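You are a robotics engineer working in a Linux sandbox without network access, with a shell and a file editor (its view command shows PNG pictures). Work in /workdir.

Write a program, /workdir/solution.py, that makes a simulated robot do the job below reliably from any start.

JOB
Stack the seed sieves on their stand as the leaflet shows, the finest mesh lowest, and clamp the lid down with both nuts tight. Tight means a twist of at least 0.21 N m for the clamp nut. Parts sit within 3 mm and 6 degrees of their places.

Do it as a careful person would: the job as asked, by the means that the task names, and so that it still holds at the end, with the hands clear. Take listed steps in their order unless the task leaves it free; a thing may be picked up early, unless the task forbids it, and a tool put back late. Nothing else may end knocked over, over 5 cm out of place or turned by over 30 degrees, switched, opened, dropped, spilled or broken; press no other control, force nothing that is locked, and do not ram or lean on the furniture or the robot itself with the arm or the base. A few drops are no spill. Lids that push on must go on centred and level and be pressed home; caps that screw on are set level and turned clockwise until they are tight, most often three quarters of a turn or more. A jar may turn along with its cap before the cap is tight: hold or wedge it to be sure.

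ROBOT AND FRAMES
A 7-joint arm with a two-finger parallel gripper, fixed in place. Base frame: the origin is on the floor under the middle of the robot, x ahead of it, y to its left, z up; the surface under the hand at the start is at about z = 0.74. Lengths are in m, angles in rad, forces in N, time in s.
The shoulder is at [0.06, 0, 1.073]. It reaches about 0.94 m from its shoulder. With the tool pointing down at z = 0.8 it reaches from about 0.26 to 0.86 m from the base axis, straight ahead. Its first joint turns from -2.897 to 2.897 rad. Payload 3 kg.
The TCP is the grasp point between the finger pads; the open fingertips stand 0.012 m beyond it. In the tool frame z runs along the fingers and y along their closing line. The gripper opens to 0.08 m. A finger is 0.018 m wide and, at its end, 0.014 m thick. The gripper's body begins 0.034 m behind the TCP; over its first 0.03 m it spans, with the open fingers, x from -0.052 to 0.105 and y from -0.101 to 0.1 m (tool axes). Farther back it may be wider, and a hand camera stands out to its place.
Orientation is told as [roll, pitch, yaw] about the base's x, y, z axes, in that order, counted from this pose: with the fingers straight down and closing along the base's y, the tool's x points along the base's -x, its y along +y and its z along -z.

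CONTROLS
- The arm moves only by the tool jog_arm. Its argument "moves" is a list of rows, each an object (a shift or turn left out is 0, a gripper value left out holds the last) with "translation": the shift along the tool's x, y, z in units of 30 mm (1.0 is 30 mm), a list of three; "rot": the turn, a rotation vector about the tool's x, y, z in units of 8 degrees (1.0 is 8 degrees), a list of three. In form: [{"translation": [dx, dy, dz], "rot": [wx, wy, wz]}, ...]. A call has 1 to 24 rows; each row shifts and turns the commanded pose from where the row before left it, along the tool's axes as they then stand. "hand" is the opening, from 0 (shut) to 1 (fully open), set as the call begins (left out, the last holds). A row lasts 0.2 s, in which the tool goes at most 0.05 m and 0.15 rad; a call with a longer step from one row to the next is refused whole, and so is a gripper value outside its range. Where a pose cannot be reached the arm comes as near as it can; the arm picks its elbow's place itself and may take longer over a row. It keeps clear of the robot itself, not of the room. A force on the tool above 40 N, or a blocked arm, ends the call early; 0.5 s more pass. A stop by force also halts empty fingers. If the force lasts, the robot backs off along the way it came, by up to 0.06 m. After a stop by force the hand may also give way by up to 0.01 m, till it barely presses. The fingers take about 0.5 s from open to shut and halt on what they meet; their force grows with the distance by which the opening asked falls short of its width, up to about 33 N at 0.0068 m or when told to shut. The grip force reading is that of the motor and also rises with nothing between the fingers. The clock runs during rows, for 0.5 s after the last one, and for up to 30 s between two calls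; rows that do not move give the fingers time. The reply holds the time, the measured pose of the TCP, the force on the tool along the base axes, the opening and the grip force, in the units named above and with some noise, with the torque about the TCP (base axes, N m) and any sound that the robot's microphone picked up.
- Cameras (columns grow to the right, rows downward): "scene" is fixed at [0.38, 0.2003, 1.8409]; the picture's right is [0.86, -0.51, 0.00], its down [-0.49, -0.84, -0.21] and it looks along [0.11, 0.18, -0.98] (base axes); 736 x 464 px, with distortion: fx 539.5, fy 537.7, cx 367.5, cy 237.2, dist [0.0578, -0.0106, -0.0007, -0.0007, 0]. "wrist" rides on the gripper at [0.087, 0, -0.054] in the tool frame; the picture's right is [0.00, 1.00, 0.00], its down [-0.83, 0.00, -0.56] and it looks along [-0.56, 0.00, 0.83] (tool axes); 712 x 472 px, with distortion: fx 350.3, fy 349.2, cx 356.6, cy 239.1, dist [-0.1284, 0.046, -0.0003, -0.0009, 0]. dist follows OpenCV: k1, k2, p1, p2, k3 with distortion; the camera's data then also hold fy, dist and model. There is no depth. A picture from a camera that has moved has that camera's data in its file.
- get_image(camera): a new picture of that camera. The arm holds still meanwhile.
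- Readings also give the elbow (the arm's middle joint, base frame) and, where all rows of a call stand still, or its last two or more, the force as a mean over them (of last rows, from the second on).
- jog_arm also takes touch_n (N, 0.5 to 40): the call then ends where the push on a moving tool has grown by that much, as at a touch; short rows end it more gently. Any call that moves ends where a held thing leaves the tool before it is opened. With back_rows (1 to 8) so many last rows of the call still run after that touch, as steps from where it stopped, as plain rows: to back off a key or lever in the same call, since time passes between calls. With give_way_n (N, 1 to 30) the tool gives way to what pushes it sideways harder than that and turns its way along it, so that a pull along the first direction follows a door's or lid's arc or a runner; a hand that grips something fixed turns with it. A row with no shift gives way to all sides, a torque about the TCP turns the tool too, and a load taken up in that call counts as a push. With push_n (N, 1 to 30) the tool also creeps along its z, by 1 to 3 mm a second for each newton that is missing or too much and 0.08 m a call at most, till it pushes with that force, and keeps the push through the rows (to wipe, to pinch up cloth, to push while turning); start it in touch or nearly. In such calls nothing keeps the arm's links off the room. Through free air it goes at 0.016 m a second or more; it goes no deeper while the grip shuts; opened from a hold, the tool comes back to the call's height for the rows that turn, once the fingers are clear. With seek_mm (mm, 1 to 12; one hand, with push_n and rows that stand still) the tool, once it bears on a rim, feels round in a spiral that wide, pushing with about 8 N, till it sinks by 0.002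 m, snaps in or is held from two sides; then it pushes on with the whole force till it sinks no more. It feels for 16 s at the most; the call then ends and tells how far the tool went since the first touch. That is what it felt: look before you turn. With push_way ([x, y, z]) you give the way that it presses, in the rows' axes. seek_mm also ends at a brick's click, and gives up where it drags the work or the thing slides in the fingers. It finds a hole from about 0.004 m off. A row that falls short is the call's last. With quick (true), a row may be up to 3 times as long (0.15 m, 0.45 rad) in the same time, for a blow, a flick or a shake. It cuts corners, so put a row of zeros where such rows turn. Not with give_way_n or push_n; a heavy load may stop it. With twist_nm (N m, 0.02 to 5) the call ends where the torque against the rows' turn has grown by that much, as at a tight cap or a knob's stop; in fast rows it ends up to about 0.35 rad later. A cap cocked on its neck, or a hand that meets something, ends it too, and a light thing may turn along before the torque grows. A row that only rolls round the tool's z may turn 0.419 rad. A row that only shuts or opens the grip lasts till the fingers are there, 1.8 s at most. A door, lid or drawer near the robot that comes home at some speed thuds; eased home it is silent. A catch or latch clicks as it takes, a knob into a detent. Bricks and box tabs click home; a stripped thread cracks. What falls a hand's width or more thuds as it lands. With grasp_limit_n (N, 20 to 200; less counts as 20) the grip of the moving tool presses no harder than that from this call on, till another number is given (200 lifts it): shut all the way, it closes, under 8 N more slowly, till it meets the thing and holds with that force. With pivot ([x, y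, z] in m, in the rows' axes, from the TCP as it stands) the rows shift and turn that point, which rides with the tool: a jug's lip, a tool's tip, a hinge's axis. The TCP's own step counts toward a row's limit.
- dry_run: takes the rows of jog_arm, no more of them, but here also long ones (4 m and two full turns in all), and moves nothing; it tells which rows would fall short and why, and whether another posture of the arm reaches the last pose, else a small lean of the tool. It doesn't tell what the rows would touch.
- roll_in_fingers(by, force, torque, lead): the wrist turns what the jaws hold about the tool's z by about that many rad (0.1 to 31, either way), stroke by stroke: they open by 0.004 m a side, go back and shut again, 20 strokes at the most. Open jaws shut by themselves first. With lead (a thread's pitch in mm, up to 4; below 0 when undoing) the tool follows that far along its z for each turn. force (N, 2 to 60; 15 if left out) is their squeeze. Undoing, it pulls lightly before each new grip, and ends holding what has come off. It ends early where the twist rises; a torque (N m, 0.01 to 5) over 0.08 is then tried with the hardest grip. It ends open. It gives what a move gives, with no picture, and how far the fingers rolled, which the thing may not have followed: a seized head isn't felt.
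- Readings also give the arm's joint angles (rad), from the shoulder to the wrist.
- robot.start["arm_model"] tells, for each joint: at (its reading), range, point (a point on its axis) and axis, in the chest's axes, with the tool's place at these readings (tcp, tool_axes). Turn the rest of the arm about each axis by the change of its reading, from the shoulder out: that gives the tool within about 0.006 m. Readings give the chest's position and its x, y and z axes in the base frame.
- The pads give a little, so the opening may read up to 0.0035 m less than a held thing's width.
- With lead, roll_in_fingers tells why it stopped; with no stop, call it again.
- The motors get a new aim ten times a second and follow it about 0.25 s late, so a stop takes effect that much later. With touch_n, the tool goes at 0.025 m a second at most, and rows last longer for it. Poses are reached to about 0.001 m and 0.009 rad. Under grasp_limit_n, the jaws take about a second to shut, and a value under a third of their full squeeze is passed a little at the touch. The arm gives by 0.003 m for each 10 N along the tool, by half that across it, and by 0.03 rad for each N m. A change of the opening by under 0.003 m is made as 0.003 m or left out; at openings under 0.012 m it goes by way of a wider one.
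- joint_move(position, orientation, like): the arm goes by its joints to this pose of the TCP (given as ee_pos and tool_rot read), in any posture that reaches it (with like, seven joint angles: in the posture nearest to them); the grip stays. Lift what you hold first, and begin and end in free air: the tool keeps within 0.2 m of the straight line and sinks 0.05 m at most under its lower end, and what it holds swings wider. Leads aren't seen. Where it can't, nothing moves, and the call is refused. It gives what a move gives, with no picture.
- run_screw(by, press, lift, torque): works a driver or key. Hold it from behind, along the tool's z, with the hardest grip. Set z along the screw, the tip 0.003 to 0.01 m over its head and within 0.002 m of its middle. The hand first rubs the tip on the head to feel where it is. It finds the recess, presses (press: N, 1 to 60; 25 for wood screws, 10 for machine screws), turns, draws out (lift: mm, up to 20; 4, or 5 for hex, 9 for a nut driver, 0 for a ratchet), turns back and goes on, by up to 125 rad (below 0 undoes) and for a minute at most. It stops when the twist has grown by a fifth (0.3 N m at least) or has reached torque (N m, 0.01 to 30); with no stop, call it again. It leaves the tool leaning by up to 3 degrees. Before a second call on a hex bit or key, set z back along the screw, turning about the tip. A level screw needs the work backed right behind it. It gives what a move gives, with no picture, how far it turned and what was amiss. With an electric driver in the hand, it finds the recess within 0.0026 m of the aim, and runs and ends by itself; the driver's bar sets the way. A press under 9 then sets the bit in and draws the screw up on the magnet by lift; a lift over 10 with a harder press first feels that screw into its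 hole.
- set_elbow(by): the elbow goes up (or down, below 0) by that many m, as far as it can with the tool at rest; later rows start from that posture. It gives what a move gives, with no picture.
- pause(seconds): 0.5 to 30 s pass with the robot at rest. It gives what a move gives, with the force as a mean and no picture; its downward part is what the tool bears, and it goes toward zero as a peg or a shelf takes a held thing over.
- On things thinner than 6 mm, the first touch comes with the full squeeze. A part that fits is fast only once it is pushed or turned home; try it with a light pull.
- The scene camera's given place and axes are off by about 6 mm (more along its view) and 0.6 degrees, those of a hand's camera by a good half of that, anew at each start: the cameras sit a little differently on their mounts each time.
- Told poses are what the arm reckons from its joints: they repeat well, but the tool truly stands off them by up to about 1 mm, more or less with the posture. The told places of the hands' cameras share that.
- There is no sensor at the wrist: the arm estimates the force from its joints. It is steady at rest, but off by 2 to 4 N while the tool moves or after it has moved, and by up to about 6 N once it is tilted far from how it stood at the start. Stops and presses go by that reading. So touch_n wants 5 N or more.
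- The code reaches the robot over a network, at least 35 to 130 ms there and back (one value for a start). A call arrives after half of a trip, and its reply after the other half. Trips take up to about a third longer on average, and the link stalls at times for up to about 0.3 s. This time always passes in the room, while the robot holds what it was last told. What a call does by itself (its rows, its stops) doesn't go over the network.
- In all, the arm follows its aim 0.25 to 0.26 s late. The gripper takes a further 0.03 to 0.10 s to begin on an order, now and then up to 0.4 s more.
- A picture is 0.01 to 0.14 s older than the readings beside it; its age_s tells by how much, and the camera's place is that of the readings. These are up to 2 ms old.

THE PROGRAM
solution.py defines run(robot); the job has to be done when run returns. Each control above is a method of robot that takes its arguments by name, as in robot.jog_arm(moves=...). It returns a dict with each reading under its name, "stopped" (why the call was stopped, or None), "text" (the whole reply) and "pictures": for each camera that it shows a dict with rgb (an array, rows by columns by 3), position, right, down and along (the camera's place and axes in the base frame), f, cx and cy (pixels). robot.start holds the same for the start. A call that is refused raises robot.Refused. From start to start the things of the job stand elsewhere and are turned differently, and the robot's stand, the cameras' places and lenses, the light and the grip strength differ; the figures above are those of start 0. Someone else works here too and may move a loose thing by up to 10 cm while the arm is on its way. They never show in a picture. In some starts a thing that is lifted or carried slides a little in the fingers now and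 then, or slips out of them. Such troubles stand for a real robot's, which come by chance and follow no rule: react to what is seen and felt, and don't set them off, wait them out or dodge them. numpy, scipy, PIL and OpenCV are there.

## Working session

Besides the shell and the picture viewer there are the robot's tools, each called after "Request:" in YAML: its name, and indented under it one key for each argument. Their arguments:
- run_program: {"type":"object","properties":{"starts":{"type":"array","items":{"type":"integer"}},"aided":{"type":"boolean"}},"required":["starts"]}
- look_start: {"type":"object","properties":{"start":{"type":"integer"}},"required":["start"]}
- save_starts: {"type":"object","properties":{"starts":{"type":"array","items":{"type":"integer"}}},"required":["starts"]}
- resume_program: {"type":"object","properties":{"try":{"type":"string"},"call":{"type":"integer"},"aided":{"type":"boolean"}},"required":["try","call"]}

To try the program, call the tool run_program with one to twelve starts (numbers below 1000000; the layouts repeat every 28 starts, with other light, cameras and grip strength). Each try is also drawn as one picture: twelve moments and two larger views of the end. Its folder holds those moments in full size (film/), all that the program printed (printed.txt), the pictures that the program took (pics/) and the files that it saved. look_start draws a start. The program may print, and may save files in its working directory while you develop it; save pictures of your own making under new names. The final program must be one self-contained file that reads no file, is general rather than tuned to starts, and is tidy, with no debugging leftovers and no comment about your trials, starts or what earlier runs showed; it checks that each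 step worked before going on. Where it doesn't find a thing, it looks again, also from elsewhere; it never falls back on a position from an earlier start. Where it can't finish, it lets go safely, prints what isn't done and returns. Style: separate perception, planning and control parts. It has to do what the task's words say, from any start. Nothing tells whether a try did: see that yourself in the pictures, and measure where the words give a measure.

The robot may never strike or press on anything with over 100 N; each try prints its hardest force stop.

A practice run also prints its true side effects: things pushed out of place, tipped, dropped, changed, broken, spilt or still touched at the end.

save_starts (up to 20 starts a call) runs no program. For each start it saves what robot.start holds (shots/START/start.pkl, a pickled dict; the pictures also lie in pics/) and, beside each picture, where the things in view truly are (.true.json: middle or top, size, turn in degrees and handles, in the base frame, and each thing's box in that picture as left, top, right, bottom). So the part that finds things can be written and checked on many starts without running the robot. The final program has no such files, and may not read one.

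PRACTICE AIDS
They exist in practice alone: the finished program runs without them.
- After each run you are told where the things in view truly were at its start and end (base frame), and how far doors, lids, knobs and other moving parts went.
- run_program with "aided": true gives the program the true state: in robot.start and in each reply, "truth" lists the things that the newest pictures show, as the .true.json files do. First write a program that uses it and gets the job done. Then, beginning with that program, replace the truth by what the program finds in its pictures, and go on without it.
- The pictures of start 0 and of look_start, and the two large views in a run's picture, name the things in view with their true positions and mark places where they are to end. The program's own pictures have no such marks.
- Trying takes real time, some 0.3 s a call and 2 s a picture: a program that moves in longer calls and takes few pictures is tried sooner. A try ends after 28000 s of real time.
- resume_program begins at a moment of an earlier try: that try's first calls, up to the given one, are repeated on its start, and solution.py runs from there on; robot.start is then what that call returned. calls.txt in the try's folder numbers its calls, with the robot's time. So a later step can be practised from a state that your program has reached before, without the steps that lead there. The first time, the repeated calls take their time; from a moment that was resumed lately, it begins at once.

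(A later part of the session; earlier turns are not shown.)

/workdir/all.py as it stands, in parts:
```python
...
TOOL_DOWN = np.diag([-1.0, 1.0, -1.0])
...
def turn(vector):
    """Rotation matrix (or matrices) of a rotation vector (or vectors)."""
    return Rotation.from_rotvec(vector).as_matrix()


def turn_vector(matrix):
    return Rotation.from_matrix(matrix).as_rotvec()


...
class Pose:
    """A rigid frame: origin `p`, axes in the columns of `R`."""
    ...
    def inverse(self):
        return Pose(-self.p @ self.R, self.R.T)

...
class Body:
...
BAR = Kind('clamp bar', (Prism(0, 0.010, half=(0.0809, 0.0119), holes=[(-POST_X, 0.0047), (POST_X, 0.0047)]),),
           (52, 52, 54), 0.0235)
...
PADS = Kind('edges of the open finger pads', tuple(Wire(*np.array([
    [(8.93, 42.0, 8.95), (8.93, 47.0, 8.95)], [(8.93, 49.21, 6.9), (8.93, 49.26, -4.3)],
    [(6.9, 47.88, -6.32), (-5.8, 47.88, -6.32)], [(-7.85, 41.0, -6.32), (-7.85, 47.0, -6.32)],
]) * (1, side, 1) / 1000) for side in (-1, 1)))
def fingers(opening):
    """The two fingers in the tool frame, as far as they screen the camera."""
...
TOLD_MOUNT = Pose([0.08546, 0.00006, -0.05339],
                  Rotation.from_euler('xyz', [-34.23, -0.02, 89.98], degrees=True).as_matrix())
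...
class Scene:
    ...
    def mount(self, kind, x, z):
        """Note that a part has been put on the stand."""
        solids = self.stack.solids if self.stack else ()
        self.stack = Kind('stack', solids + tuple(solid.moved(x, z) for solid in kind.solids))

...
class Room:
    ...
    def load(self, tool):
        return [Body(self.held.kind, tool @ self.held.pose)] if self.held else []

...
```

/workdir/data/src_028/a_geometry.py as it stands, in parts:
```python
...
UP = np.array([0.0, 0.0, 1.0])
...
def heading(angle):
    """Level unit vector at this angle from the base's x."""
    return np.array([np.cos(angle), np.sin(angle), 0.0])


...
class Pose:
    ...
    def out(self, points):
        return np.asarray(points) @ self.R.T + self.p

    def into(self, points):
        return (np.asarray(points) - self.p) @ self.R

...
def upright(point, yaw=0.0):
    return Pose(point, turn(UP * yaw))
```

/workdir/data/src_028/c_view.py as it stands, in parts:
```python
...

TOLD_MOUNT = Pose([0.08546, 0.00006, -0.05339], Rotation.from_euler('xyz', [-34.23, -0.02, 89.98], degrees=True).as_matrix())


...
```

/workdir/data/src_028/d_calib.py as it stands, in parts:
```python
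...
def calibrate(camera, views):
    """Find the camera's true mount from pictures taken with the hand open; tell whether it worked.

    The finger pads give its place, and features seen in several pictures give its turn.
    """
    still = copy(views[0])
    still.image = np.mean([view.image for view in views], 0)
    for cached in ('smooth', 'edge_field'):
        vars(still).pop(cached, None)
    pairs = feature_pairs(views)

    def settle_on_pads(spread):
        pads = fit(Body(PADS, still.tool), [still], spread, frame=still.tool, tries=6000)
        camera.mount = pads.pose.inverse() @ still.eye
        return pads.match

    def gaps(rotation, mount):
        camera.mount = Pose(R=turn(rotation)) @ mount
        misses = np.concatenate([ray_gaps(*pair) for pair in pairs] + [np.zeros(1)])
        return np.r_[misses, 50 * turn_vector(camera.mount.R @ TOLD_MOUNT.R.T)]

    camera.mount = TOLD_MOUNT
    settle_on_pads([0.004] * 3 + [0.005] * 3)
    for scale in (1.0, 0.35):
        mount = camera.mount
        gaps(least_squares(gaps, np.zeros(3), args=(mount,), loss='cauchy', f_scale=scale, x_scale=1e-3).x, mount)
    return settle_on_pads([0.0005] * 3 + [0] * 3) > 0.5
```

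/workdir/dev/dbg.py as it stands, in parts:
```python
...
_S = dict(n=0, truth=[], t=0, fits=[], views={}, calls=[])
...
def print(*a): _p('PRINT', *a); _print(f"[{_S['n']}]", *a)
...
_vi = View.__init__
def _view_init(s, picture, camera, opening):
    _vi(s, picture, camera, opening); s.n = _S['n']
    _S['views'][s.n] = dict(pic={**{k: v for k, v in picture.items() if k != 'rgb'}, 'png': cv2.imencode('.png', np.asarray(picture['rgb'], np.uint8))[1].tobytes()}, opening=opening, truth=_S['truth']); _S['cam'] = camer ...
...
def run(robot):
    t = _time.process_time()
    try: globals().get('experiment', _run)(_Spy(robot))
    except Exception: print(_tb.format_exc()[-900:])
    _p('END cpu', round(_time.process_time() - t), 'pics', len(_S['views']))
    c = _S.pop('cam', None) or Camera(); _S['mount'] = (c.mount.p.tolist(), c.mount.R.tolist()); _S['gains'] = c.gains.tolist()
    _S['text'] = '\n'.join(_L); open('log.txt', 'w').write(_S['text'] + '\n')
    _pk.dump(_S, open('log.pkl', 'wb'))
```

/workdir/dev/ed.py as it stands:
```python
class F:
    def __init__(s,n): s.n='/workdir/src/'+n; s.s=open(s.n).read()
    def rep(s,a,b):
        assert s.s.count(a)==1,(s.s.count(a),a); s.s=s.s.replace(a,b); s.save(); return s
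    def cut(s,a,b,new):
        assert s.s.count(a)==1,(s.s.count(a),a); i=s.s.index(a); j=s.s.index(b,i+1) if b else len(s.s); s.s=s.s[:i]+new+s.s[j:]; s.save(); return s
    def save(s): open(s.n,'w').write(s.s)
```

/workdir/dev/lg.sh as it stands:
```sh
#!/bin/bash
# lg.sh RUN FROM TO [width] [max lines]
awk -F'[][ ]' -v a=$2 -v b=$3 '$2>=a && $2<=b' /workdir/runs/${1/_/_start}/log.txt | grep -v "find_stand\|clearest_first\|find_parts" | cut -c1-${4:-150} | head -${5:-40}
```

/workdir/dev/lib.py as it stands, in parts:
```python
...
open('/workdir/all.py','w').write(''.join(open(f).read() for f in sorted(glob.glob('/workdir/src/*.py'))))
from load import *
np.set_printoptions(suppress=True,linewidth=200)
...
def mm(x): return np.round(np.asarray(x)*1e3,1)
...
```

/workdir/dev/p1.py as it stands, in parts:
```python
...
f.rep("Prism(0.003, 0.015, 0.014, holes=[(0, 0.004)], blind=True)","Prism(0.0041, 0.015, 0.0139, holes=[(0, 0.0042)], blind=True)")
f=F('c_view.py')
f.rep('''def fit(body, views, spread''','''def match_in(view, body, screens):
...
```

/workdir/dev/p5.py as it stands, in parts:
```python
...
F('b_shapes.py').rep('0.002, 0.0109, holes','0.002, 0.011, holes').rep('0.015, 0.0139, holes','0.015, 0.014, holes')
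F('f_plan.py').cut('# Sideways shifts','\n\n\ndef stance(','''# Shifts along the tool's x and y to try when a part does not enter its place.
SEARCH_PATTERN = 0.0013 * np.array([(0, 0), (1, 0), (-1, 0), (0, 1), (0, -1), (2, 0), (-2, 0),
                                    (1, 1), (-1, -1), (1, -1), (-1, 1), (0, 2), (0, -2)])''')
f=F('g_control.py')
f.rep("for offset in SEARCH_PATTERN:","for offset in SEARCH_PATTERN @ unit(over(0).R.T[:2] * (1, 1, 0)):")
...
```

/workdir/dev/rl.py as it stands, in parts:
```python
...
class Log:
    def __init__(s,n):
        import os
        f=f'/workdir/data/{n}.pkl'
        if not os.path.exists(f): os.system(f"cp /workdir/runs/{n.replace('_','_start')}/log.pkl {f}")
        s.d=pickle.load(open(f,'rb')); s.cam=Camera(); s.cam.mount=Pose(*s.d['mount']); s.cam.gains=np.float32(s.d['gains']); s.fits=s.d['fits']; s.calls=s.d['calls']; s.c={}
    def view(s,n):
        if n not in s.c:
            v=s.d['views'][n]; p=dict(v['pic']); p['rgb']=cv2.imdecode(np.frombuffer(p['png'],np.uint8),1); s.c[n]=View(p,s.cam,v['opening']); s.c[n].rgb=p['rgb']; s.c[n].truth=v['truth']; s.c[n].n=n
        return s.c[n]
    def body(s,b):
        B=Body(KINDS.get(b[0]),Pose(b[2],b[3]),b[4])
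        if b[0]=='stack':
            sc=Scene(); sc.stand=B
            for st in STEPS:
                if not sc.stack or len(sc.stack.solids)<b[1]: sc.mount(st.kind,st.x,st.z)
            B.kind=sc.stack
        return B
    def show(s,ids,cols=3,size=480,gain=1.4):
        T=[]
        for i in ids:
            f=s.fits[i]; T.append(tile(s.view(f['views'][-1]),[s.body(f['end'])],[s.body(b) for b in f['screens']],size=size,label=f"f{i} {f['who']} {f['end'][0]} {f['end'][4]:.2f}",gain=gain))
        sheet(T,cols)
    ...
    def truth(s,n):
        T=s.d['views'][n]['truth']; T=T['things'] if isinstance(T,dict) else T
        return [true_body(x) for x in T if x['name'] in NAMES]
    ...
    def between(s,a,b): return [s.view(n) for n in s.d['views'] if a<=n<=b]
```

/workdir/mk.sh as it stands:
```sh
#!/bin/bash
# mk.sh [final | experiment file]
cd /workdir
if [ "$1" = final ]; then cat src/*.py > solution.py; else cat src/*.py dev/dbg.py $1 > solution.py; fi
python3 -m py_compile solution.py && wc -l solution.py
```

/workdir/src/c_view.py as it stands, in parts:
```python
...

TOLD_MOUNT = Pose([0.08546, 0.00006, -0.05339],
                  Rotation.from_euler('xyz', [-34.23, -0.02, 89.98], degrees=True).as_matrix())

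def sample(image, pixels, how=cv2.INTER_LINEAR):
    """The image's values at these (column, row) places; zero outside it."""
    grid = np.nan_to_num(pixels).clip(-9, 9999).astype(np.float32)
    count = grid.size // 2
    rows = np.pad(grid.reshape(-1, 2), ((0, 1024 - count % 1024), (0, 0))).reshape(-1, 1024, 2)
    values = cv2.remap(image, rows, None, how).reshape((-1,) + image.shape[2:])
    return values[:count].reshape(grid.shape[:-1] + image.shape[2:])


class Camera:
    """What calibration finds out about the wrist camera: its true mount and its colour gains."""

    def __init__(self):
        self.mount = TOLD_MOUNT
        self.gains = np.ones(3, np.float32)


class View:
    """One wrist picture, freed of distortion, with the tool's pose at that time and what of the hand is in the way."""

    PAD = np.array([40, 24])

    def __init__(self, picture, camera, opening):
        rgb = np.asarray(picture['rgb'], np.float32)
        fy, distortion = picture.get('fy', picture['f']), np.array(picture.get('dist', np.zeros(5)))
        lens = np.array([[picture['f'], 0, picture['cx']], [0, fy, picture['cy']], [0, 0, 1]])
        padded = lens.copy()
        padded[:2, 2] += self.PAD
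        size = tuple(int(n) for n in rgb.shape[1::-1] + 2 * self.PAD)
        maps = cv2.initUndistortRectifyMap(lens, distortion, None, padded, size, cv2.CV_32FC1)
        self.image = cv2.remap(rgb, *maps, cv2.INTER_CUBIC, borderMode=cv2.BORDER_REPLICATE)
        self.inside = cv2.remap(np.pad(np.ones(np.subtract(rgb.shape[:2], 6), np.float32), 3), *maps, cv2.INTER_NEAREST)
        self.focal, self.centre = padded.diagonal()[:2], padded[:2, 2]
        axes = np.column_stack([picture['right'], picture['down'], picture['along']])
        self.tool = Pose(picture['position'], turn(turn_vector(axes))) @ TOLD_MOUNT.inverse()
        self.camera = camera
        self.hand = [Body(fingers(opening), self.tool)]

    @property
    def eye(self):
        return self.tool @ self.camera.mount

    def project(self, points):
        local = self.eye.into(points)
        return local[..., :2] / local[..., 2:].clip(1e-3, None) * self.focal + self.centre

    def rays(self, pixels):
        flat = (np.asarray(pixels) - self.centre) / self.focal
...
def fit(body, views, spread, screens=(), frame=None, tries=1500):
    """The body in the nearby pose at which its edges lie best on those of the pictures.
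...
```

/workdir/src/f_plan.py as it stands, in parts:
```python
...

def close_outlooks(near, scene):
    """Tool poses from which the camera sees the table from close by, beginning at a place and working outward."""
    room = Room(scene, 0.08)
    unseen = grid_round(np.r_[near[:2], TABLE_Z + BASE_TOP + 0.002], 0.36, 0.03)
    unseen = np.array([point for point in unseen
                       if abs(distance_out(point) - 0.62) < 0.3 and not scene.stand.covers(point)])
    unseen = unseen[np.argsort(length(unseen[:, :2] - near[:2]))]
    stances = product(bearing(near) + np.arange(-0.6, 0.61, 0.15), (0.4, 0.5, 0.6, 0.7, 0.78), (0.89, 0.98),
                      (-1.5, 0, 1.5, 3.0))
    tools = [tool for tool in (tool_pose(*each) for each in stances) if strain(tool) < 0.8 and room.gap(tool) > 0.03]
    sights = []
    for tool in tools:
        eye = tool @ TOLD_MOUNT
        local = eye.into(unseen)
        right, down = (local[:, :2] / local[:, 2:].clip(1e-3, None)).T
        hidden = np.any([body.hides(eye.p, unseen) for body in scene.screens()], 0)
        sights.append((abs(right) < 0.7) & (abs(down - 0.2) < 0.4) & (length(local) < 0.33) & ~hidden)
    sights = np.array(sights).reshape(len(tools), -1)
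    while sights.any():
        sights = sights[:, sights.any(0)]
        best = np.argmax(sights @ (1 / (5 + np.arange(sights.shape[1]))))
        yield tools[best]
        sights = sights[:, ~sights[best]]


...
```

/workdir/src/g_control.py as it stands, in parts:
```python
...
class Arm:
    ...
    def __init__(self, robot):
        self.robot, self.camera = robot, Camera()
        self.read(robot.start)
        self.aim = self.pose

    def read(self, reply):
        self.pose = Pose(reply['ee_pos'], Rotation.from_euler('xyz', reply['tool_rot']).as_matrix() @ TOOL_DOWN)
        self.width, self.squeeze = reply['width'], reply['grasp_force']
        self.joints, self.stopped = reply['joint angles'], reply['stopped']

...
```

```bash
cd /workdir/dev && cat > t32.py <<'EOF'
from rl import *
import json
def tp(d): return Pose(d['ee_pos'],Rotation.from_euler('xyz',d['tool_rot']).as_matrix()@TOOL_DOWN)
def cp(p): return Pose(p['position'],turn(turn_vector(np.column_stack([p['right'],p['down'],p['along']]))))
for i in range(28):
    d=pickle.load(open(f'/workdir/shots/{i}/start.pkl','rb')); p=d['pictures']['wrist']
    m=tp(d).inverse()@cp(p)
    am=d['arm_model']; A=Pose(np.add(am['tcp'],d['chest position']),np.transpose(am['tool_axes']))
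    if i<8: print(i,mm(m.p-TOLD_MOUNT.p),mm(turn_vector(m.R@TOLD_MOUNT.R.T)),p['f'],p['cx'],d['tool_rot'],d['ee_pos'],mm(A.p-tp(d).p))
print(d.keys(), {k:v for k,v in p.items() if k!='rgb'}, am['tool_axes'])
seen=set()
for f in sorted(glob.glob('/workdir/runs/*/log.pkl'))[::-1]:
    st=f.split('/')[-2].split('start')[1].split('_')[0]
    if st in seen: continue
    seen.add(st)
    d=pickle.load(open(f,'rb')); M=[]; last=None
    for n,c,k,r in d['calls']:
        if c!='get_image': last=r
        elif last and n in d['views'] and 'ee_pos' in last:
            p=d['views'][n]['pic']; m=tp(last).inverse()@cp(p); M.append(np.r_[m.p-TOLD_MOUNT.p,turn_vector(m.R@TOLD_MOUNT.R.T)]); keys=list(r)
    if M and (abs(np.median(M,0)).max()>.0005 or len(seen)<4): print(st,len(M),mm(np.median(M,0)),mm(np.std(M,0)),p['f'],p['cx'])
print(len(seen),keys)
EOF
python3 t32.py
```

```text
0 [0.1 0.1 0.2] [ 0.4 -0.3  0.5] 350.3 356.6 [0.0, 0.0, 0.004] [0.4093, 0.281, 1.0106] [0.3 0.  0. ]
1 [ 0.  -0.3 -0. ] [ 0.5 -1.4 -0.3] 350.3 356.6 [0.0, 0.0, 0.0] [0.478, 0.0839, 1.0352] [ 0.  -0.2  0.2]
2 [-0.1  0.   0.1] [-0.8  0.   0.9] 350.3 356.6 [-0.002, 0.0, 0.0] [0.4288, 0.3511, 1.0226] [ 0.  -0.1 -0.2]
3 [-0.1 -0.1  0.1] [ 0.9 -0.4  0. ] 350.3 356.6 [0.0, 0.0, 0.0] [0.4974, -0.0382, 1.1014] [-0.1  0.  -0.1]
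4 [-0.2 -0.2 -0. ] [-1.5 -1.2  0.2] 350.3 356.6 [0.0, 0.0, 0.0] [0.5011, -0.1307, 1.1042] [ 0.3 -0.2 -0.1]
5 [ 0.2 -0.3  0.3] [-1.9 -0.   1. ] 350.3 356.6 [0.0, 0.0, 0.0] [0.3562, 0.2632, 1.0989] [ 0.  -0.1  0.1]
6 [-0.2 -0.3 -0.2] [ 1.2  1.  -0.2] 350.3 356.6 [0.0, 0.0, 0.0] [0.4813, 0.059, 1.0225] [0.1 0.  0.2]
7 [-0.2  0.2  0.3] [-0.5 -1.1  1.3] 350.3 356.6 [-0.001, 0.0, 0.002] [0.3667, 0.3172, 1.044] [-0.1 -0.1  0. ]
dict_keys(['stopped', 'text', 'time', 'ee_pos', 'tool_rot', 'ft_force', 'torque', 'width', 'grasp_force', 'joint angles', 'elbow', 'chest position', 'chest axes', 'pictures', 'arm_model']) {'position': array([ 0.2567, -0.2383,  1.1521]), 'right': array([-0.0012,  1.    , -0.0011]), 'down': array([0.8273, 0.0017, 0.5617]), 'along': array([ 0.5617, -0.0003, -0.8274]), 'f': 350.3, 'cx': 356.6, 'cy': 239.1, 'fy': 349.2, 'dist': array([-0.1284,  0.046 , -0.0003, -0.0009,  0.    ]), 'model': 'radial', 'age_s': 0.02} [[-1.0, -0.0003, 0.0002], [-0.0003, 1.0, 0.0005], [-0.0002, 0.0005, -1.0]]
114 154 [-1.8  0.   2.8 -1.1 -0.1 -0.6] [0.2 0.2 0.2 0.8 1.2 0.7] 350.3 356.6
80 22 [ 0.   0.1 -0.  -0.2  0.6  0.5] [0.2 0.2 0.2 0.7 0.7 0.9] 350.3 356.6
77 22 [ 0.   0.   0.1 -0.9  0.   0. ] [0.3 0.2 0.1 1.2 0.9 0.7] 350.3 356.6
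76 22 [-0.   0.1  0.1 -0.7  0.5  2.2] [0.2 0.2 0.1 0.7 0.9 0.6] 350.3 356.6
104 28 [-0.   0.   0.  -0.5  0.4  0.1] [0.2 0.2 0.2 0.7 0.9 0.7] 350.3 356.6
97 88 [ 0.1  0.   0.1 -1.   0.5  1. ] [0.2 0.1 0.2 0.8 1.  0.7] 350.3 356.6
86 96 [0.1 0.1 0.1 0.3 0.6 0.3] [0.2 0.2 0.2 0.9 1.1 0.6] 350.3 356.6
85 91 [ 0.1  0.1  0.   0.2 -0.6  0.9] [0.2 0.2 0.2 1.3 1.  0.6] 350.3 356.6
82 96 [ 0.1  0.   0.1  1.4  2.1 -0.1] [0.2 0.2 0.2 2.4 1.5 0.8] 350.3 356.6
81 88 [ 0.   0.1 -0.   0.2 -0.5  1.4] [0.2 0.2 0.2 1.3 0.9 0.6] 350.3 356.6
78 88 [ 0.   0.   0.   0.1 -0.1  0.5] [0.2 0.2 0.2 0.9 0.8 0.6] 350.3 356.6
69 67 [ 0.   0.1  0.  -0.4 -0.9  0.8] [0.2 0.2 0.3 1.  0.9 0.6] 350.3 356.6
66 58 [ 0.1  0.1  0.1 -0.9  0.9  1.1] [0.2 0.2 0.2 0.9 0.8 0.7] 350.3 356.6
64 103 [ 0.1  0.1 -0.  -0.3  0.5  1.4] [0.2 0.2 0.2 0.7 0.7 0.7] 350.3 356.6
74 93 [ 0.   0.1  0.1 -0.2 -0.4 -1.1] [0.2 0.2 0.2 1.  0.8 0.6] 350.3 356.6
73 97 [ 0.1  0.1  0.  -0.8  0.4  2.3] [0.2 0.2 0.2 0.7 0.8 0.7] 350.3 356.6
67 88 [ 0.   0.1  0.  -0.1  0.1  0.5] [0.2 0.2 0.3 0.8 0.8 0.6] 350.3 356.6
62 88 [ 0.1  0.1  0.1 -1.1  1.2 -1.1] [0.2 0.2 0.2 1.3 1.  0.6] 350.3 356.6
61 99 [ 0.   0.   0.  -0.5  0.1  0.7] [0.2 0.2 0.3 0.9 0.9 0.7] 350.3 356.6
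59 88 [-0.1  0.   0.  -0.4  0.3 -0.6] [0.2 0.2 0.2 0.6 0.7 0.8] 350.3 356.6
56 88 [ 0.1  0.1  0.  -0.6 -0.5  0.2] [0.2 0.2 0.2 1.3 0.8 1.1] 350.3 356.6
37 52 [ 0.5  0.   0.4 -0.6  1.7 -0.8] [0.2 0.2 0.2 1.7 1.4 0.9] 350.3 356.6
39 45 [ 0.  -0.  -0.   0.   0.5  1.7] [0.2 0.2 0.2 0.7 0.8 0.9] 350.3 356.6
38 34 [-0.   0.1 -0.  -0.8  0.2  0.2] [0.3 0.2 0.2 0.8 0.7 0.7] 350.3 356.6
31 115 [ 0.   0.1  0.  -0.7 -0.1  0.1] [0.2 0.2 0.2 1.1 1.  0.7] 350.3 356.6
34 88 [ 0.   0.1  0.  -0.8  0.6 -0.7] [0.2 0.2 0.2 0.8 0.9 0.6] 350.3 356.6
33 90 [ 0.   0.1  0.  -0.4  0.2  0.8] [0.2 0.2 0.2 0.7 0.7 0.7] 350.3 356.6
32 93 [ 0.   0.1  0.  -0.1  0.4  1. ] [0.2 0.2 0.3 0.9 0.7 0.7] 350.3 356.6
30 92 [ 0.   0.  -0.  -1.   0.1 -1.4] [0.2 0.2 0.2 1.  1.2 0.7] 350.3 356.6
21 93 [ 0.   0.1  0.  -0.5  0.4  1.1] [0.2 0.2 0.2 0.8 0.7 0.7] 350.3 356.6
41 ['stopped', 'text', 'taken', 'truth']
```

```bash
cd /workdir/dev && grep -n "TOLD_MOUNT" ../src/*.py | cut -c1-110; cat > /tmp/e.py <<'EOF'
from ed import F
a=F('a_geometry.py')
a.rep('''    return Pose(point, turn(UP * yaw))
''','''    return Pose(point, turn(UP * yaw))


def mean_pose(poses):
    rotation = Rotation.from_matrix([pose.R for pose in poses]).mean()
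    return Pose(np.mean([pose.p for pose in poses], 0), rotation.as_matrix())
''')
c=F('c_view.py')
c.cut("TOLD_MOUNT = Pose(","def sample(","")
c.cut("class Camera:","class View:",'''def told_eye(picture):
    """The camera's pose as the robot tells it."""
    axes = np.column_stack([picture['right'], picture['down'], picture['along']])
    return Pose(picture['position'], turn(turn_vector(axes)))


class Camera:
    """The wrist camera: its mount on the tool as the robot tells it and as it truly is, and its colour gains."""

    def __init__(self, told_mount):
        self.mount = self.told_mount = told_mount
        self.gains = np.ones(3, np.float32)


''')
c.rep("def __init__(self, picture, camera, opening):","def __init__(self, picture, camera, tool_reading, opening):")
c.cut("""        axes = np.column_stack([picture['right'], picture['down'], picture['along']])
        self.tool""","""    @property
    def eye""",'''        self.camera, self.told_eye, self.tool_reading = camera, told_eye(picture), tool_reading
        self.hand = [Body(fingers(opening), self.tool)]

    @property
    def tool(self):
        return self.told_eye @ self.camera.told_mount.inverse()

''')
d=F('d_calib.py')
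d.rep("""        pads = fit(Body(PADS, still.tool), [still], spread, frame=still.tool, tries=6000)""",
"""        pads = fit(Body(PADS, still.tool), [still], spread, frame=Pose(still.tool.p, still.eye.R), tries=12000)""")
d.rep("camera.mount.R @ TOLD_MOUNT.R.T","camera.mount.R @ camera.told_mount.R.T")
d.rep("""    camera.mount = TOLD_MOUNT
    settle_on_pads([0.004] * 3 + [0.005] * 3)""","""    camera.mount = camera.told_mount = mean_pose([view.tool_reading.inverse() @ view.told_eye for view in views])
    settle_on_pads([0.004, 0.004, 0.008] + [0.005] * 3)""")
f=F('f_plan.py')
f.rep("def close_outlooks(near, scene):","def close_outlooks(near, scene, camera):")
f.rep("eye = tool @ TOLD_MOUNT","eye = tool @ camera.mount")
g=F('g_control.py')
g.rep("close_outlooks(near, scene)","close_outlooks(near, scene, self.arm.camera)")
g.rep("""        self.robot, self.camera = robot, Camera()
        self.read(robot.start)
        self.aim = self.pose
""","""        self.robot = robot
        self.read(robot.start)
        self.aim = self.pose
        self.camera = Camera(self.pose.inverse() @ told_eye(robot.start['pictures']['wrist']))
""")
EOF
cp -r ../src ../src_bak_032; PYTHONPATH=. python3 /tmp/e.py
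python3 - <<'EOF'
s=open('dbg.py').read()
s=s.replace("def _view_init(s, picture, camera, opening):\n    _vi(s, picture, camera, opening)","def _view_init(s, picture, camera, reading, opening):\n    _vi(s, picture, camera, reading, opening)")
s=s.replace("c = _S.pop('cam', None) or Camera();","c = _S.pop('cam', None) or Camera(Pose()); _S['told'] = (c.told_mount.p.tolist(), c.told_mount.R.tolist());")
open('dbg.py','w').write(s)
s=open('lib.py').read()
s=s.replace("from load import *","TOLD_MOUNT = Pose([0.08546, 0.00006, -0.05339], Rotation.from_euler('xyz', [-34.23, -0.02, 89.98], degrees=True).as_matrix())\nfrom load import *")
open('lib.py','w').write(s)
s=open('rl.py').read()
s=s.replace("s.cam=Camera();","s.cam=Camera(Pose(*s.d['told']) if 'told' in s.d else TOLD_MOUNT);")
s=s.replace("s.c[n]=View(p,s.cam,v['opening'])","s.c[n]=View(p,s.cam,s.reading(n) or told_eye(p)@s.cam.told_mount.inverse(),v['opening'])")
s=s.replace("    def body(s,b):","    def reading(s,n):\n        for m,c,k,d in s.calls[:n][::-1]:\n            if 'ee_pos' in d: return Pose(d['ee_pos'],Rotation.from_euler('xyz',d['tool_rot']).as_matrix()@TOOL_DOWN)\n    def body(s,b):")
open('rl.py','w').write(s)
EOF
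cat > t33.py <<'EOF'
from rl import *
import os
seen=set(); rng=np.random.default_rng(int(sys.argv[1])); out=[]
for f in sorted(glob.glob('/workdir/runs/*/log.pkl'))[::-1]:
    run,st=f.split('/')[-2].split('_start')
    if st in seen or '_' in st: continue
    seen.add(st)
    L=Log(f'{run}_{st}'); os.remove(f'/workdir/data/{run}_{st}.pkl')
    n=[x for x in L.fits if x['who']=='find_surroundings']
    if not n: continue
    V=L.between(0,n[0]['n'])[-5:]; old=L.cam.mount
    t=time.time(); ok=calibrate(L.cam,V); t=time.time()-t
    m=L.cam.mount; a=(st,ok,mm(m.p-old.p),mm(L.cam.told_mount.inverse().p-TOLD_MOUNT.inverse().p),mm(L.cam.told_mount.into(m.p)))
    # capture range: pretend the told eye is far off
    want=np.r_[.007*heading(rng.uniform(0,7))[:2],.018*rng.choice([-1,1])]
    shift=Pose(L.cam.told_mount.into(m.p)-want)
    for v in V: v.told_eye=v.told_eye@shift
    ok2=calibrate(L.cam,V); out.append(np.r_[a[2],a[3],a[4],mm(L.cam.mount.p-m.p)])
    if st=='114' or not ok or not ok2 or abs(a[2]).max()>.3 or abs(out[-1][-3:]).max()>.2: print(*a,ok2,out[-1][-3:],round(t,1))
print(len(out),np.std(out[1:],0).round(2),abs(np.array(out[1:])).max(0))
EOF
python3 t33.py 0
```

```text
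../src/c_view.py:5:TOLD_MOUNT = Pose([0.08546, 0.00006, -0.05339],
../src/c_view.py:22:        self.mount = TOLD_MOUNT
../src/c_view.py:43:        self.tool = Pose(picture['position'], turn(turn_vector(axes))) @ TOLD_MOUNT.invers
../src/d_calib.py:46:        return np.r_[misses, 50 * turn_vector(camera.mount.R @ TOLD_MOUNT.R.T)]
../src/d_calib.py:48:    camera.mount = TOLD_MOUNT
../src/f_plan.py:274:        eye = tool @ TOLD_MOUNT
114 True [0.3 0.2 0.4] [ 0.   0.  -3.3] [  2.2  -0.1 -12.5] True [-0. -0.  0.] 1.5
39 [0.06 0.1  0.06 0.11 0.15 0.12 1.79 2.25 4.   0.   0.03 0.02] [0.2 0.2 0.2 0.3 0.7 0.3 3.9 5.7 7.7 0.  0.2 0.1]
```

```bash
cd /workdir && ./mk.sh && sed -n '/^def calibrate/,/^def tone/p' solution.py
```

```text
1800 solution.py
def calibrate(camera, views):
    """Find the camera's true mount from pictures taken with the hand open; tell whether it worked.

    The finger pads give its place, and features seen in several pictures give its turn.
    """
    still = copy(views[0])
    still.image = np.mean([view.image for view in views], 0)
    for cached in ('smooth', 'edge_field'):
        vars(still).pop(cached, None)
    pairs = feature_pairs(views)

    def settle_on_pads(spread):
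        pads = fit(Body(PADS, still.tool), [still], spread, frame=Pose(still.tool.p, still.eye.R), tries=12000)
        camera.mount = pads.pose.inverse() @ still.eye
        return pads.match

    def gaps(rotation, mount):
        camera.mount = Pose(R=turn(rotation)) @ mount
        misses = np.concatenate([ray_gaps(*pair) for pair in pairs] + [np.zeros(1)])
        return np.r_[misses, 50 * turn_vector(camera.mount.R @ camera.told_mount.R.T)]

    camera.mount = camera.told_mount = mean_pose([view.tool_reading.inverse() @ view.told_eye for view in views])
    settle_on_pads([0.004, 0.004, 0.008] + [0.005] * 3)
    for scale in (1.0, 0.35):
        mount = camera.mount
        gaps(least_squares(gaps, np.zeros(3), args=(mount,), loss='cauchy', f_scale=scale, x_scale=1e-3).x, mount)
    return settle_on_pads([0.0005] * 3 + [0] * 3) > 0.5


def tone(rgb):
```

Request:
run_program:
  starts: [114]
  aided: true

```text
start 114: the program ran to its end; ended at 0 s after 1 calls; force stops 0; side effects: none; picture: runs/034_start114/film.png
truly, at the start (base frame, m): sieve stand middle [0.427, 0.435, 0.846], turned -41.0 degrees; catch pan middle [0.397, 0.628, 0.76], turned -49.0 degrees; blue sieve middle [0.176, 0.712, 0.76], turned -49.0 degrees; green sieve middle [0.328, 0.706, 0.76], turned -49.0 degrees; yellow sieve middle [0.315, 0.555, 0.76], turned -49.0 degrees; orange sieve middle [0.258, 0.785, 0.76], turned -49.0 degrees; red sieve middle [0.078, 0.551, 0.755], turned -159.0 degrees; sieve lid middle [0.654, 0.339, 0.758], turned -48.0 degrees; clamp bar middle [0.63, 0.171, 0.758], turned -48.0 degrees; steel washer middle [0.697, 0.217, 0.754], turned -48.0 degrees; steel washer middle [0.737, 0.172, 0.754], turned -48.0 degrees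; clamp nut middle [0.844, 0.239, 0.749], turned 14.0 degrees; clamp nut middle [0.736, 0.28, 0.752], turned 170.0 degrees; sieve tray middle [0.287, 0.67, 0.744], turned -49.0 degrees
truly, at the end (base frame, m): sieve stand middle [0.427, 0.435, 0.846], turned -41.0 degrees; catch pan middle [0.397, 0.628, 0.76], turned -49.0 degrees; blue sieve middle [0.176, 0.712, 0.76], turned -49.0 degrees; green sieve middle [0.328, 0.706, 0.76], turned -49.0 degrees; yellow sieve middle [0.315, 0.555, 0.76], turned -49.0 degrees; orange sieve middle [0.258, 0.785, 0.76], turned -49.0 degrees; red sieve middle [0.078, 0.551, 0.755], turned -159.0 degrees; sieve lid middle [0.654, 0.339, 0.758], turned -48.0 degrees; clamp bar middle [0.63, 0.171, 0.758], turned -48.0 degrees; steel washer middle [0.697, 0.217, 0.754], turned -48.0 degrees; steel washer middle [0.737, 0.172, 0.754], turned -48.0 degrees; clamp nut middle [0.844, 0.239, 0.749], turned 14.0 degrees; clamp nut middle [0.736, 0.28, 0.752], turned 170.0 degrees; sieve tray middle [0.287, 0.67, 0.744], turned -49.0 degrees
[1] Traceback (most recent call last):
  File "solution.py", line 1795, in run
    try: globals().get('experiment', _run)(_Spy(robot))
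         ~~~~~~~~~~~~~~~~~~~~~~~~~~~~~~~~~^^^^^^^^^^^^^
  File "solution.py", line 1707, in run
    Job(robot).run()
    ~~~~~~~~~~~~~~^^
  File "solution.py", line 1695, in run
    self.persist(self.survey, 'the table')
    ~~~~~~~~~~~~^^^^^^^^^^^^^^^^^^^^^^^^^^
  File "solution.py", line 1679, in persist
    return action(step)
  File "solution.py", line 1765, in g
    try: r = f(s, *a, **k)
             ~^^^^^^^^^^^^
  File "solution.py", line 1416, in survey
    views, scene.stand = [arm.look()], None
                          ~~~~~~~~^^
  File "solution.py", line 1268, in look
    view = View(self.robot.get_image(camera='wrist')['pictures']['wrist'], self.camera, self.width)
TypeError: _view_init() missing 1 required positional argument: 'opening'
```

```bash
cd /workdir/dev && ./lg.sh 034_114 20 700 150 2000 | grep -E "refit_stand|track_part" | awk 'NR%5==0' | head -14; python3 st.py 034 | cut -c1-220 | head -30
```

```text
034_114 {} ['[1 0s] PRINT Traceback (most recent call last):']  cpu 0 pics 0
```

```bash
cd /workdir/dev && cat > /tmp/e.py <<'EOF'
from ed import F
g=F('g_control.py')
g.rep("""['wrist'], self.camera, self.width)""","""['wrist'], self.camera, self.pose, self.width)""")
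EOF
PYTHONPATH=. python3 /tmp/e.py; cd .. && ./mk.sh && grep -n "View(\|Camera(" solution.py
```

```text
1800 solution.py
1260:        self.camera = Camera(self.pose.inverse() @ told_eye(robot.start['pictures']['wrist']))
1268:        view = View(self.robot.get_image(camera='wrist')['pictures']['wrist'], self.camera, self.pose, self.width)
1798:    c = _S.pop('cam', None) or Camera(Pose()); _S['told'] = (c.told_mount.p.tolist(), c.told_mount.R.tolist()); _S['mount'] = (c.mount.p.tolist(), c.mount.R.tolist()); _S['gains'] = c.gains.tolist()
```

Request:
run_program:
  starts: [114]
  aided: true

```text
start 114: the program ran to its end; ended at 1044 s after 485 calls; force stops 0; side effects: none; picture: runs/035_start114/film.png
truly, at the start (base frame, m): sieve stand middle [0.427, 0.435, 0.846], turned -41.0 degrees; catch pan middle [0.397, 0.628, 0.76], turned -49.0 degrees; blue sieve middle [0.176, 0.712, 0.76], turned -49.0 degrees; green sieve middle [0.328, 0.706, 0.76], turned -49.0 degrees; yellow sieve middle [0.315, 0.555, 0.76], turned -49.0 degrees; orange sieve middle [0.258, 0.785, 0.76], turned -49.0 degrees; red sieve middle [0.078, 0.551, 0.755], turned -159.0 degrees; sieve lid middle [0.654, 0.339, 0.758], turned -48.0 degrees; clamp bar middle [0.63, 0.171, 0.758], turned -48.0 degrees; steel washer middle [0.697, 0.217, 0.754], turned -48.0 degrees; steel washer middle [0.737, 0.172, 0.754], turned -48.0 degrees; clamp nut middle [0.844, 0.239, 0.749], turned 14.0 degrees; clamp nut middle [0.736, 0.28, 0.752], turned 170.0 degrees; sieve tray middle [0.287, 0.67, 0.744], turned -49.0 degrees
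truly, at the end (base frame, m): sieve stand middle [0.427, 0.435, 0.846], turned -41.0 degrees; catch pan middle [0.427, 0.435, 0.771], turned 19.0 degrees; blue sieve middle [0.427, 0.434, 0.795], turned -90.0 degrees; green sieve middle [0.426, 0.435, 0.819], turned -79.0 degrees; yellow sieve middle [0.427, 0.435, 0.843], turned -26.0 degrees; orange sieve middle [0.427, 0.435, 0.867], turned -87.0 degrees; red sieve middle [0.427, 0.435, 0.891], turned 151.0 degrees; sieve lid middle [0.426, 0.435, 0.913], turned 43.0 degrees; clamp bar middle [0.427, 0.434, 0.932], turned -41.0 degrees; steel washer middle [0.476, 0.391, 0.938], turned -19.0 degrees; steel washer middle [0.377, 0.478, 0.938], turned -33.0 degrees; clamp nut middle [0.476, 0.391, 0.947], turned -140.0 degrees; clamp nut middle [0.377, 0.478, 0.947], turned -156.0 degrees
[385] The left nut bears a twist of more than 0.40 N m.
[469] The right nut bears a twist of more than 0.39 N m.
[484] The left nut bears a twist of more than 0.45 N m.
[484] The sieves are stacked and the lid is clamped down with both nuts tight.
```

```bash
cd /workdir/dev && ./lg.sh 035_114 20 700 150 2000 | grep -E "refit_stand|track_part" | awk 'NR%5==0' | head -14; python3 st.py 035 | cut -c1-320 | head -30
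```

```text
[51 110s]   f25 track_part blue sieve m0.63 d[ 0.2 -0.2  0.4] r[-8.  3.  0.] ERR [-0.5 -0.  -0.1] tilt 0|0
[93 177s]   f41 refit_stand stand m0.47 d[-0.2  0.5  0.7] r[ 0. -0. -3.] ERR [-0.6  0.   0. ] tilt 0|0
[127 225s]   f55 refit_stand stand m0.48 d[ 0.1  0.1 -0.2] r[5. 0. 1.] ERR [-0.5 -0.6  0. ] tilt 0|0
[171 288s]   f68 track_part red sieve m0.54 d[0.5 0.4 1.2] r[-18. -35.   0.] ERR [-0.4  0.5 -0.8] tilt 1|0
[202 334s]   f80 track_part lid m0.66 d[-0.6 -0.2  0.8] r[-0. -7. -0.] ERR [0.2 0.1 0.2] tilt 1|0
[242 398s]   f96 refit_stand stand m0.54 d[-0.5  0.3  0. ] r[ 2.  1. -0.] ERR [-0.6 -0.1 -0.6] tilt 0|0
[285 462s]   f111 track_part washer m0.76 d[ 0.4 -0.5 -0.1] r[0. 0. 0.] ERR [ 0.1 -0.3  0.1] tilt 0|0
[313 502s]   f123 track_part nut m0.61 d[-0.  0. -0.] r[-13.  -1.   0.] ERR [-0.3 -0.5  1.2] tilt 1|0
[359 690s]   f135 refit_stand stand m0.54 d[ 0.   0.  -0.2] r[ 0. -1.  3.] ERR [-0.5 -0.3 -0.9] tilt 0|0
[412 798s]   f147 refit_stand stand m0.56 d[ 0.8 -0.  -0.1] r[-0. -3. -3.] ERR [-0.6 -0.4 -0.6] tilt 0|0
[475 1029s]   f154 refit_stand stand m0.54 d[0.2 0.2 0.2] r[ 1. -0. -1.] ERR [-0.  -0.2 -0.2] tilt 0|0
035_114 {} []  cpu 82 pics 90
find_surroundinleaflet    n   1 m 0.75(035_114:f10)/0.75 exy 1.4/1.4(035_114:f10) ez -0.5/-0.5/-0.5
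find_surroundinparts tray n   1 m 0.44(035_114:f12)/0.44 exy 1.3/1.3(035_114:f12) ez 0.5/0.5/0.5
find_surroundinsieve tray n   1 m 0.47(035_114:f11)/0.47 exy 0.9/0.9(035_114:f11) ez 0.5/0.5/0.5
in_hand1       clamp bar  n   3 m 0.46(035_114:f92)/0.67 exy 0.4/0.6(035_114:f94) ez -0.4/-0.1/0.1
in_hand1       lid        n   3 m 0.54(035_114:f81)/0.56 exy 0.3/0.7(035_114:f83) ez -0.2/-0.1/-0.0
in_hand1       nut        n   6 m 0.53(035_114:f140)/0.60 exy 0.6/0.7(035_114:f145) ez -0.3/0.2/1.3
in_hand1       sieve      n  18 m 0.32(035_114:f15)/0.57 exy 0.5/1.5(035_114:f48) ez -0.7/-0.2/1.2
in_hand1       washer     n   6 m 0.44(035_114:f113)/0.55 exy 0.6/1.3(035_114:f107) ez -0.8/-0.3/0.3
in_hand2       clamp bar  n   3 m 0.67(035_114:f93)/0.68 exy 0.4/0.6(035_114:f95) ez -0.4/0.2/0.7
in_hand2       lid        n   3 m 0.56(035_114:f84)/0.56 exy 0.3/0.6(035_114:f84) ez -0.1/-0.1/0.2
in_hand2       nut        n   6 m 0.54(035_114:f141)/0.61 exy 0.5/0.6(035_114:f146) ez -0.4/0.1/0.8
in_hand2       sieve      n  18 m 0.53(035_114:f43)/0.64 exy 0.5/0.9(035_114:f54) ez -0.6/-0.3/0.5
in_hand2       washer     n   6 m 0.44(035_114:f114)/0.56 exy 0.8/1.6(035_114:f108) ez -1.1/-0.4/0.2
refit_stand    stand      n  32 m 0.39(035_114:f33)/0.52 exy 0.5/1.8(035_114:f30) ez -0.9/-0.6/0.2
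shows_in_place clamp bar  n   1 m 0.61(035_114:f99)/0.61 exy 0.9/0.9(035_114:f99) ez 1.1/1.1/1.1 dxy 0.1 dz 1.7/1.7 r 9
shows_in_place lid        n   1 m 0.54(035_114:f89)/0.54 exy 0.3/0.3(035_114:f89) ez 0.5/0.5/0.5 dxy 0.5 dz 0.5/0.5 r 7
shows_in_place nut        n   5 m 0.35(035_114:f155)/0.47 exy 0.4/1.5(035_114:f137) ez -0.1/0.6/1.5 dxy 1.2 dz -0.5/2.5 r 27
shows_in_place sieve      n   6 m 0.51(035_114:f67)/0.56 exy 0.4/1.1(035_114:f34) ez -0.5/-0.3/-0.2 dxy 0.9 dz -0.7/0.2 r 16
shows_in_place washer     n   2 m 0.53(035_114:f110)/0.54 exy 0.4/0.5(035_114:f110) ez 0.5/0.7/0.9 dxy 0.9 dz 1.4/1.5 r 14
track_part     clamp bar  n   2 m 0.25(035_114:f90)/0.39 exy 4.2/8.0(035_114:f90) ez 0.8/1.3/1.8
track_part     lid        n   2 m 0.66(035_114:f80)/0.68 exy 0.6/0.9(035_114:f79) ez -0.6/-0.2/0.2
track_part     nut        n   4 m 0.41(035_114:f138)/0.49 exy 0.5/0.6(035_114:f122) ez 1.0/1.2/1.3
track_part     sieve      n  12 m 0.48(035_114:f36)/0.57 exy 0.6/1.7(035_114:f35) ez -3.9/-0.6/0.0
track_part     washer     n   4 m 0.75(035_114:f100)/0.76 exy 0.3/0.4(035_114:f100) ez -1.0/-0.3/0.1
```

```bash
cd /workdir/dev && ./lg.sh 035_114 222 262 170 40; python3 - <<'EOF'
from rl import *
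L=Log('035_114'); L.show([90,91],2)
for n in L.d['views']:
    b=[x for x in L.truth(n) if x.kind is BAR]
    if b and (n<20 or 200<n<235): print(n,mm(b[0].pose.p),round(b[0].pose.yaw,3))
print(mm(L.fits[90]['start'][2]),L.body(L.fits[90]['start']).pose.yaw)
EOF
```

```text
[223 367s]   f89 shows_in_place lid m0.54 d[-0.4  0.3  0.5] r[ 6. -3. -0.] ERR [0.3 0.  0.5] tilt 0|0
[223 367s]   shows_in_place True
[223 367s] FETCH clamp bar
[223 367s]   grasp (array([0.308, 0.591, 0.764, 1.99 , 0.   , 0.   ]), 'z', 10.0)
[229 375s]   f90 track_part clamp bar m0.25 d[ 1.5 -2.3  0. ] r[ 0.  0. -2.] ERR [-5.   6.2  0.8] tilt 0|0
[229 375s]     fit_fallen clamp bar 0.54 [630.4 171.  759.4] ERR [ 0.4 -0.   1.4] tilt 2|0
[229 375s]     match_in 0.54
[229 375s]   grasp (array([ 0.291,  0.596,  0.764,  2.005, -0.028,  0.012]), 'z', 10.0)
[231 379s]   f91 track_part clamp bar m0.53 d[-0.1 -0.2  0.4] r[0. 0. 1.] ERR [ 0.3 -0.2  1.8] tilt 2|0
[231 379s]     match_in 0.51
[231 379s]   grasp (array([ 0.291,  0.595,  0.765,  2.007, -0.028,  0.012]), 'z', 10.0)
[235 385s]   feel: before [-0.2 -0.  -0.1] end-goal [-0.1  0.   0.1] [ 2. -0. -3.] j3 -0.009 False
[236 387s] jog_arm [630.2 171.  765.1] w 23.7 F [-0.5, 0.7, 0.7] 
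[238 389s]   f92 in_hand clamp bar m0.46 d[ 0.   0.  -2.2] r[0. 0. 0.] ERR [ 0.3 -0.3 -0.1] tilt 2|0
[238 389s]   f93 in_hand clamp bar m0.67 d[-0.1 -0.1 -0.7] r[ 19. -22.  -2.] ERR [ 0.3 -0.2  0.7] tilt 0|0
[238 389s] INSTALL the clamp bar
[242 398s]   f94 in_hand clamp bar m0.67 d[0. 0. 0.] r[0. 0. 0.] ERR [-0.6 -0.1  0.1] tilt 0|0
[242 398s]   f95 in_hand clamp bar m0.68 d[-0.   0.  -0.1] r[-5.  2. -0.] ERR [-0.6 -0.1  0.2] tilt 0|0
[242 398s]   f96 refit_stand stand m0.54 d[-0.5  0.3  0. ] r[ 2.  1. -0.] ERR [-0.6 -0.1 -0.6] tilt 0|0
[244 400s]   f97 in_hand clamp bar m0.69 d[ 0.  0. -0.] r[0. 0. 0.] ERR [ 0.2 -0.4 -0.4] tilt 0|0
[244 400s]   f98 in_hand clamp bar m0.69 d[ 0.  -0.1  0. ] r[ 8. -1.  0.] ERR [ 0.2 -0.4 -0.4] tilt 1|0
[246 405s]   feel: before [ 0.1  0.1 -0.1] end-goal [ 0.6 -0.5  5.4] [3. 3. 1.] j3 0.312 True
[249 408s]   f99 shows_in_place clamp bar m0.61 d[-0.1  0.1  1.7] r[ 8.  4. -0.] ERR [-0.6  0.7  1.1] tilt 1|0
[249 408s]   shows_in_place True
[249 408s] FETCH washer
[249 408s]   grasp (array([0.25 , 0.698, 0.76 , 0.349, 0.   , 0.   ]), 'z', 7.0)
[256 419s]   f100 track_part washer m0.75 d[ 0.6 -0.9 -0.4] r[0. 0. 0.] ERR [-0.3 -0.2  0. ] tilt 0|0
[256 419s]     match_in 0.75
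[256 419s]   grasp (array([0.249, 0.698, 0.76 , 0.175, 0.   , 0.   ]), 'z', 7.0)
[258 420s]   f101 track_part washer m0.76 d[ 0.3  0.2 -1.1] r[0. 0. 0.] ERR [-0. -0. -1.] tilt 0|0
[258 420s]     match_in 0.74
[258 420s]   grasp (array([0.249, 0.698, 0.762, 0.349, 0.   , 0.   ]), 'z', 10.0)
[262 427s]   feel: before [ 0.8 -0.1  0. ] end-goal [ 0.3 -0.5 -0.1] [4. 0. 1.] j3 0.007 False
1 [630. 171. 753.] -0.838
4 [630. 171. 753.] -0.838
7 [630. 171. 753.] -0.838
10 [630. 171. 753.] -0.838
13 [630. 171. 753.] -0.838
15 [630. 171. 753.] -0.838
19 [630. 171. 753.] -0.838
202 [630. 171. 753.] -0.838
209 [630. 171. 753.] -0.838
216 [630. 171. 753.] -0.838
218 [630. 171. 753.] -0.838
223 [630. 171. 753.] -0.838
229 [630. 171. 753.] -0.838
231 [630. 171. 753.] -0.838
[623.5 179.4 753.8] -0.8435298651872923
```

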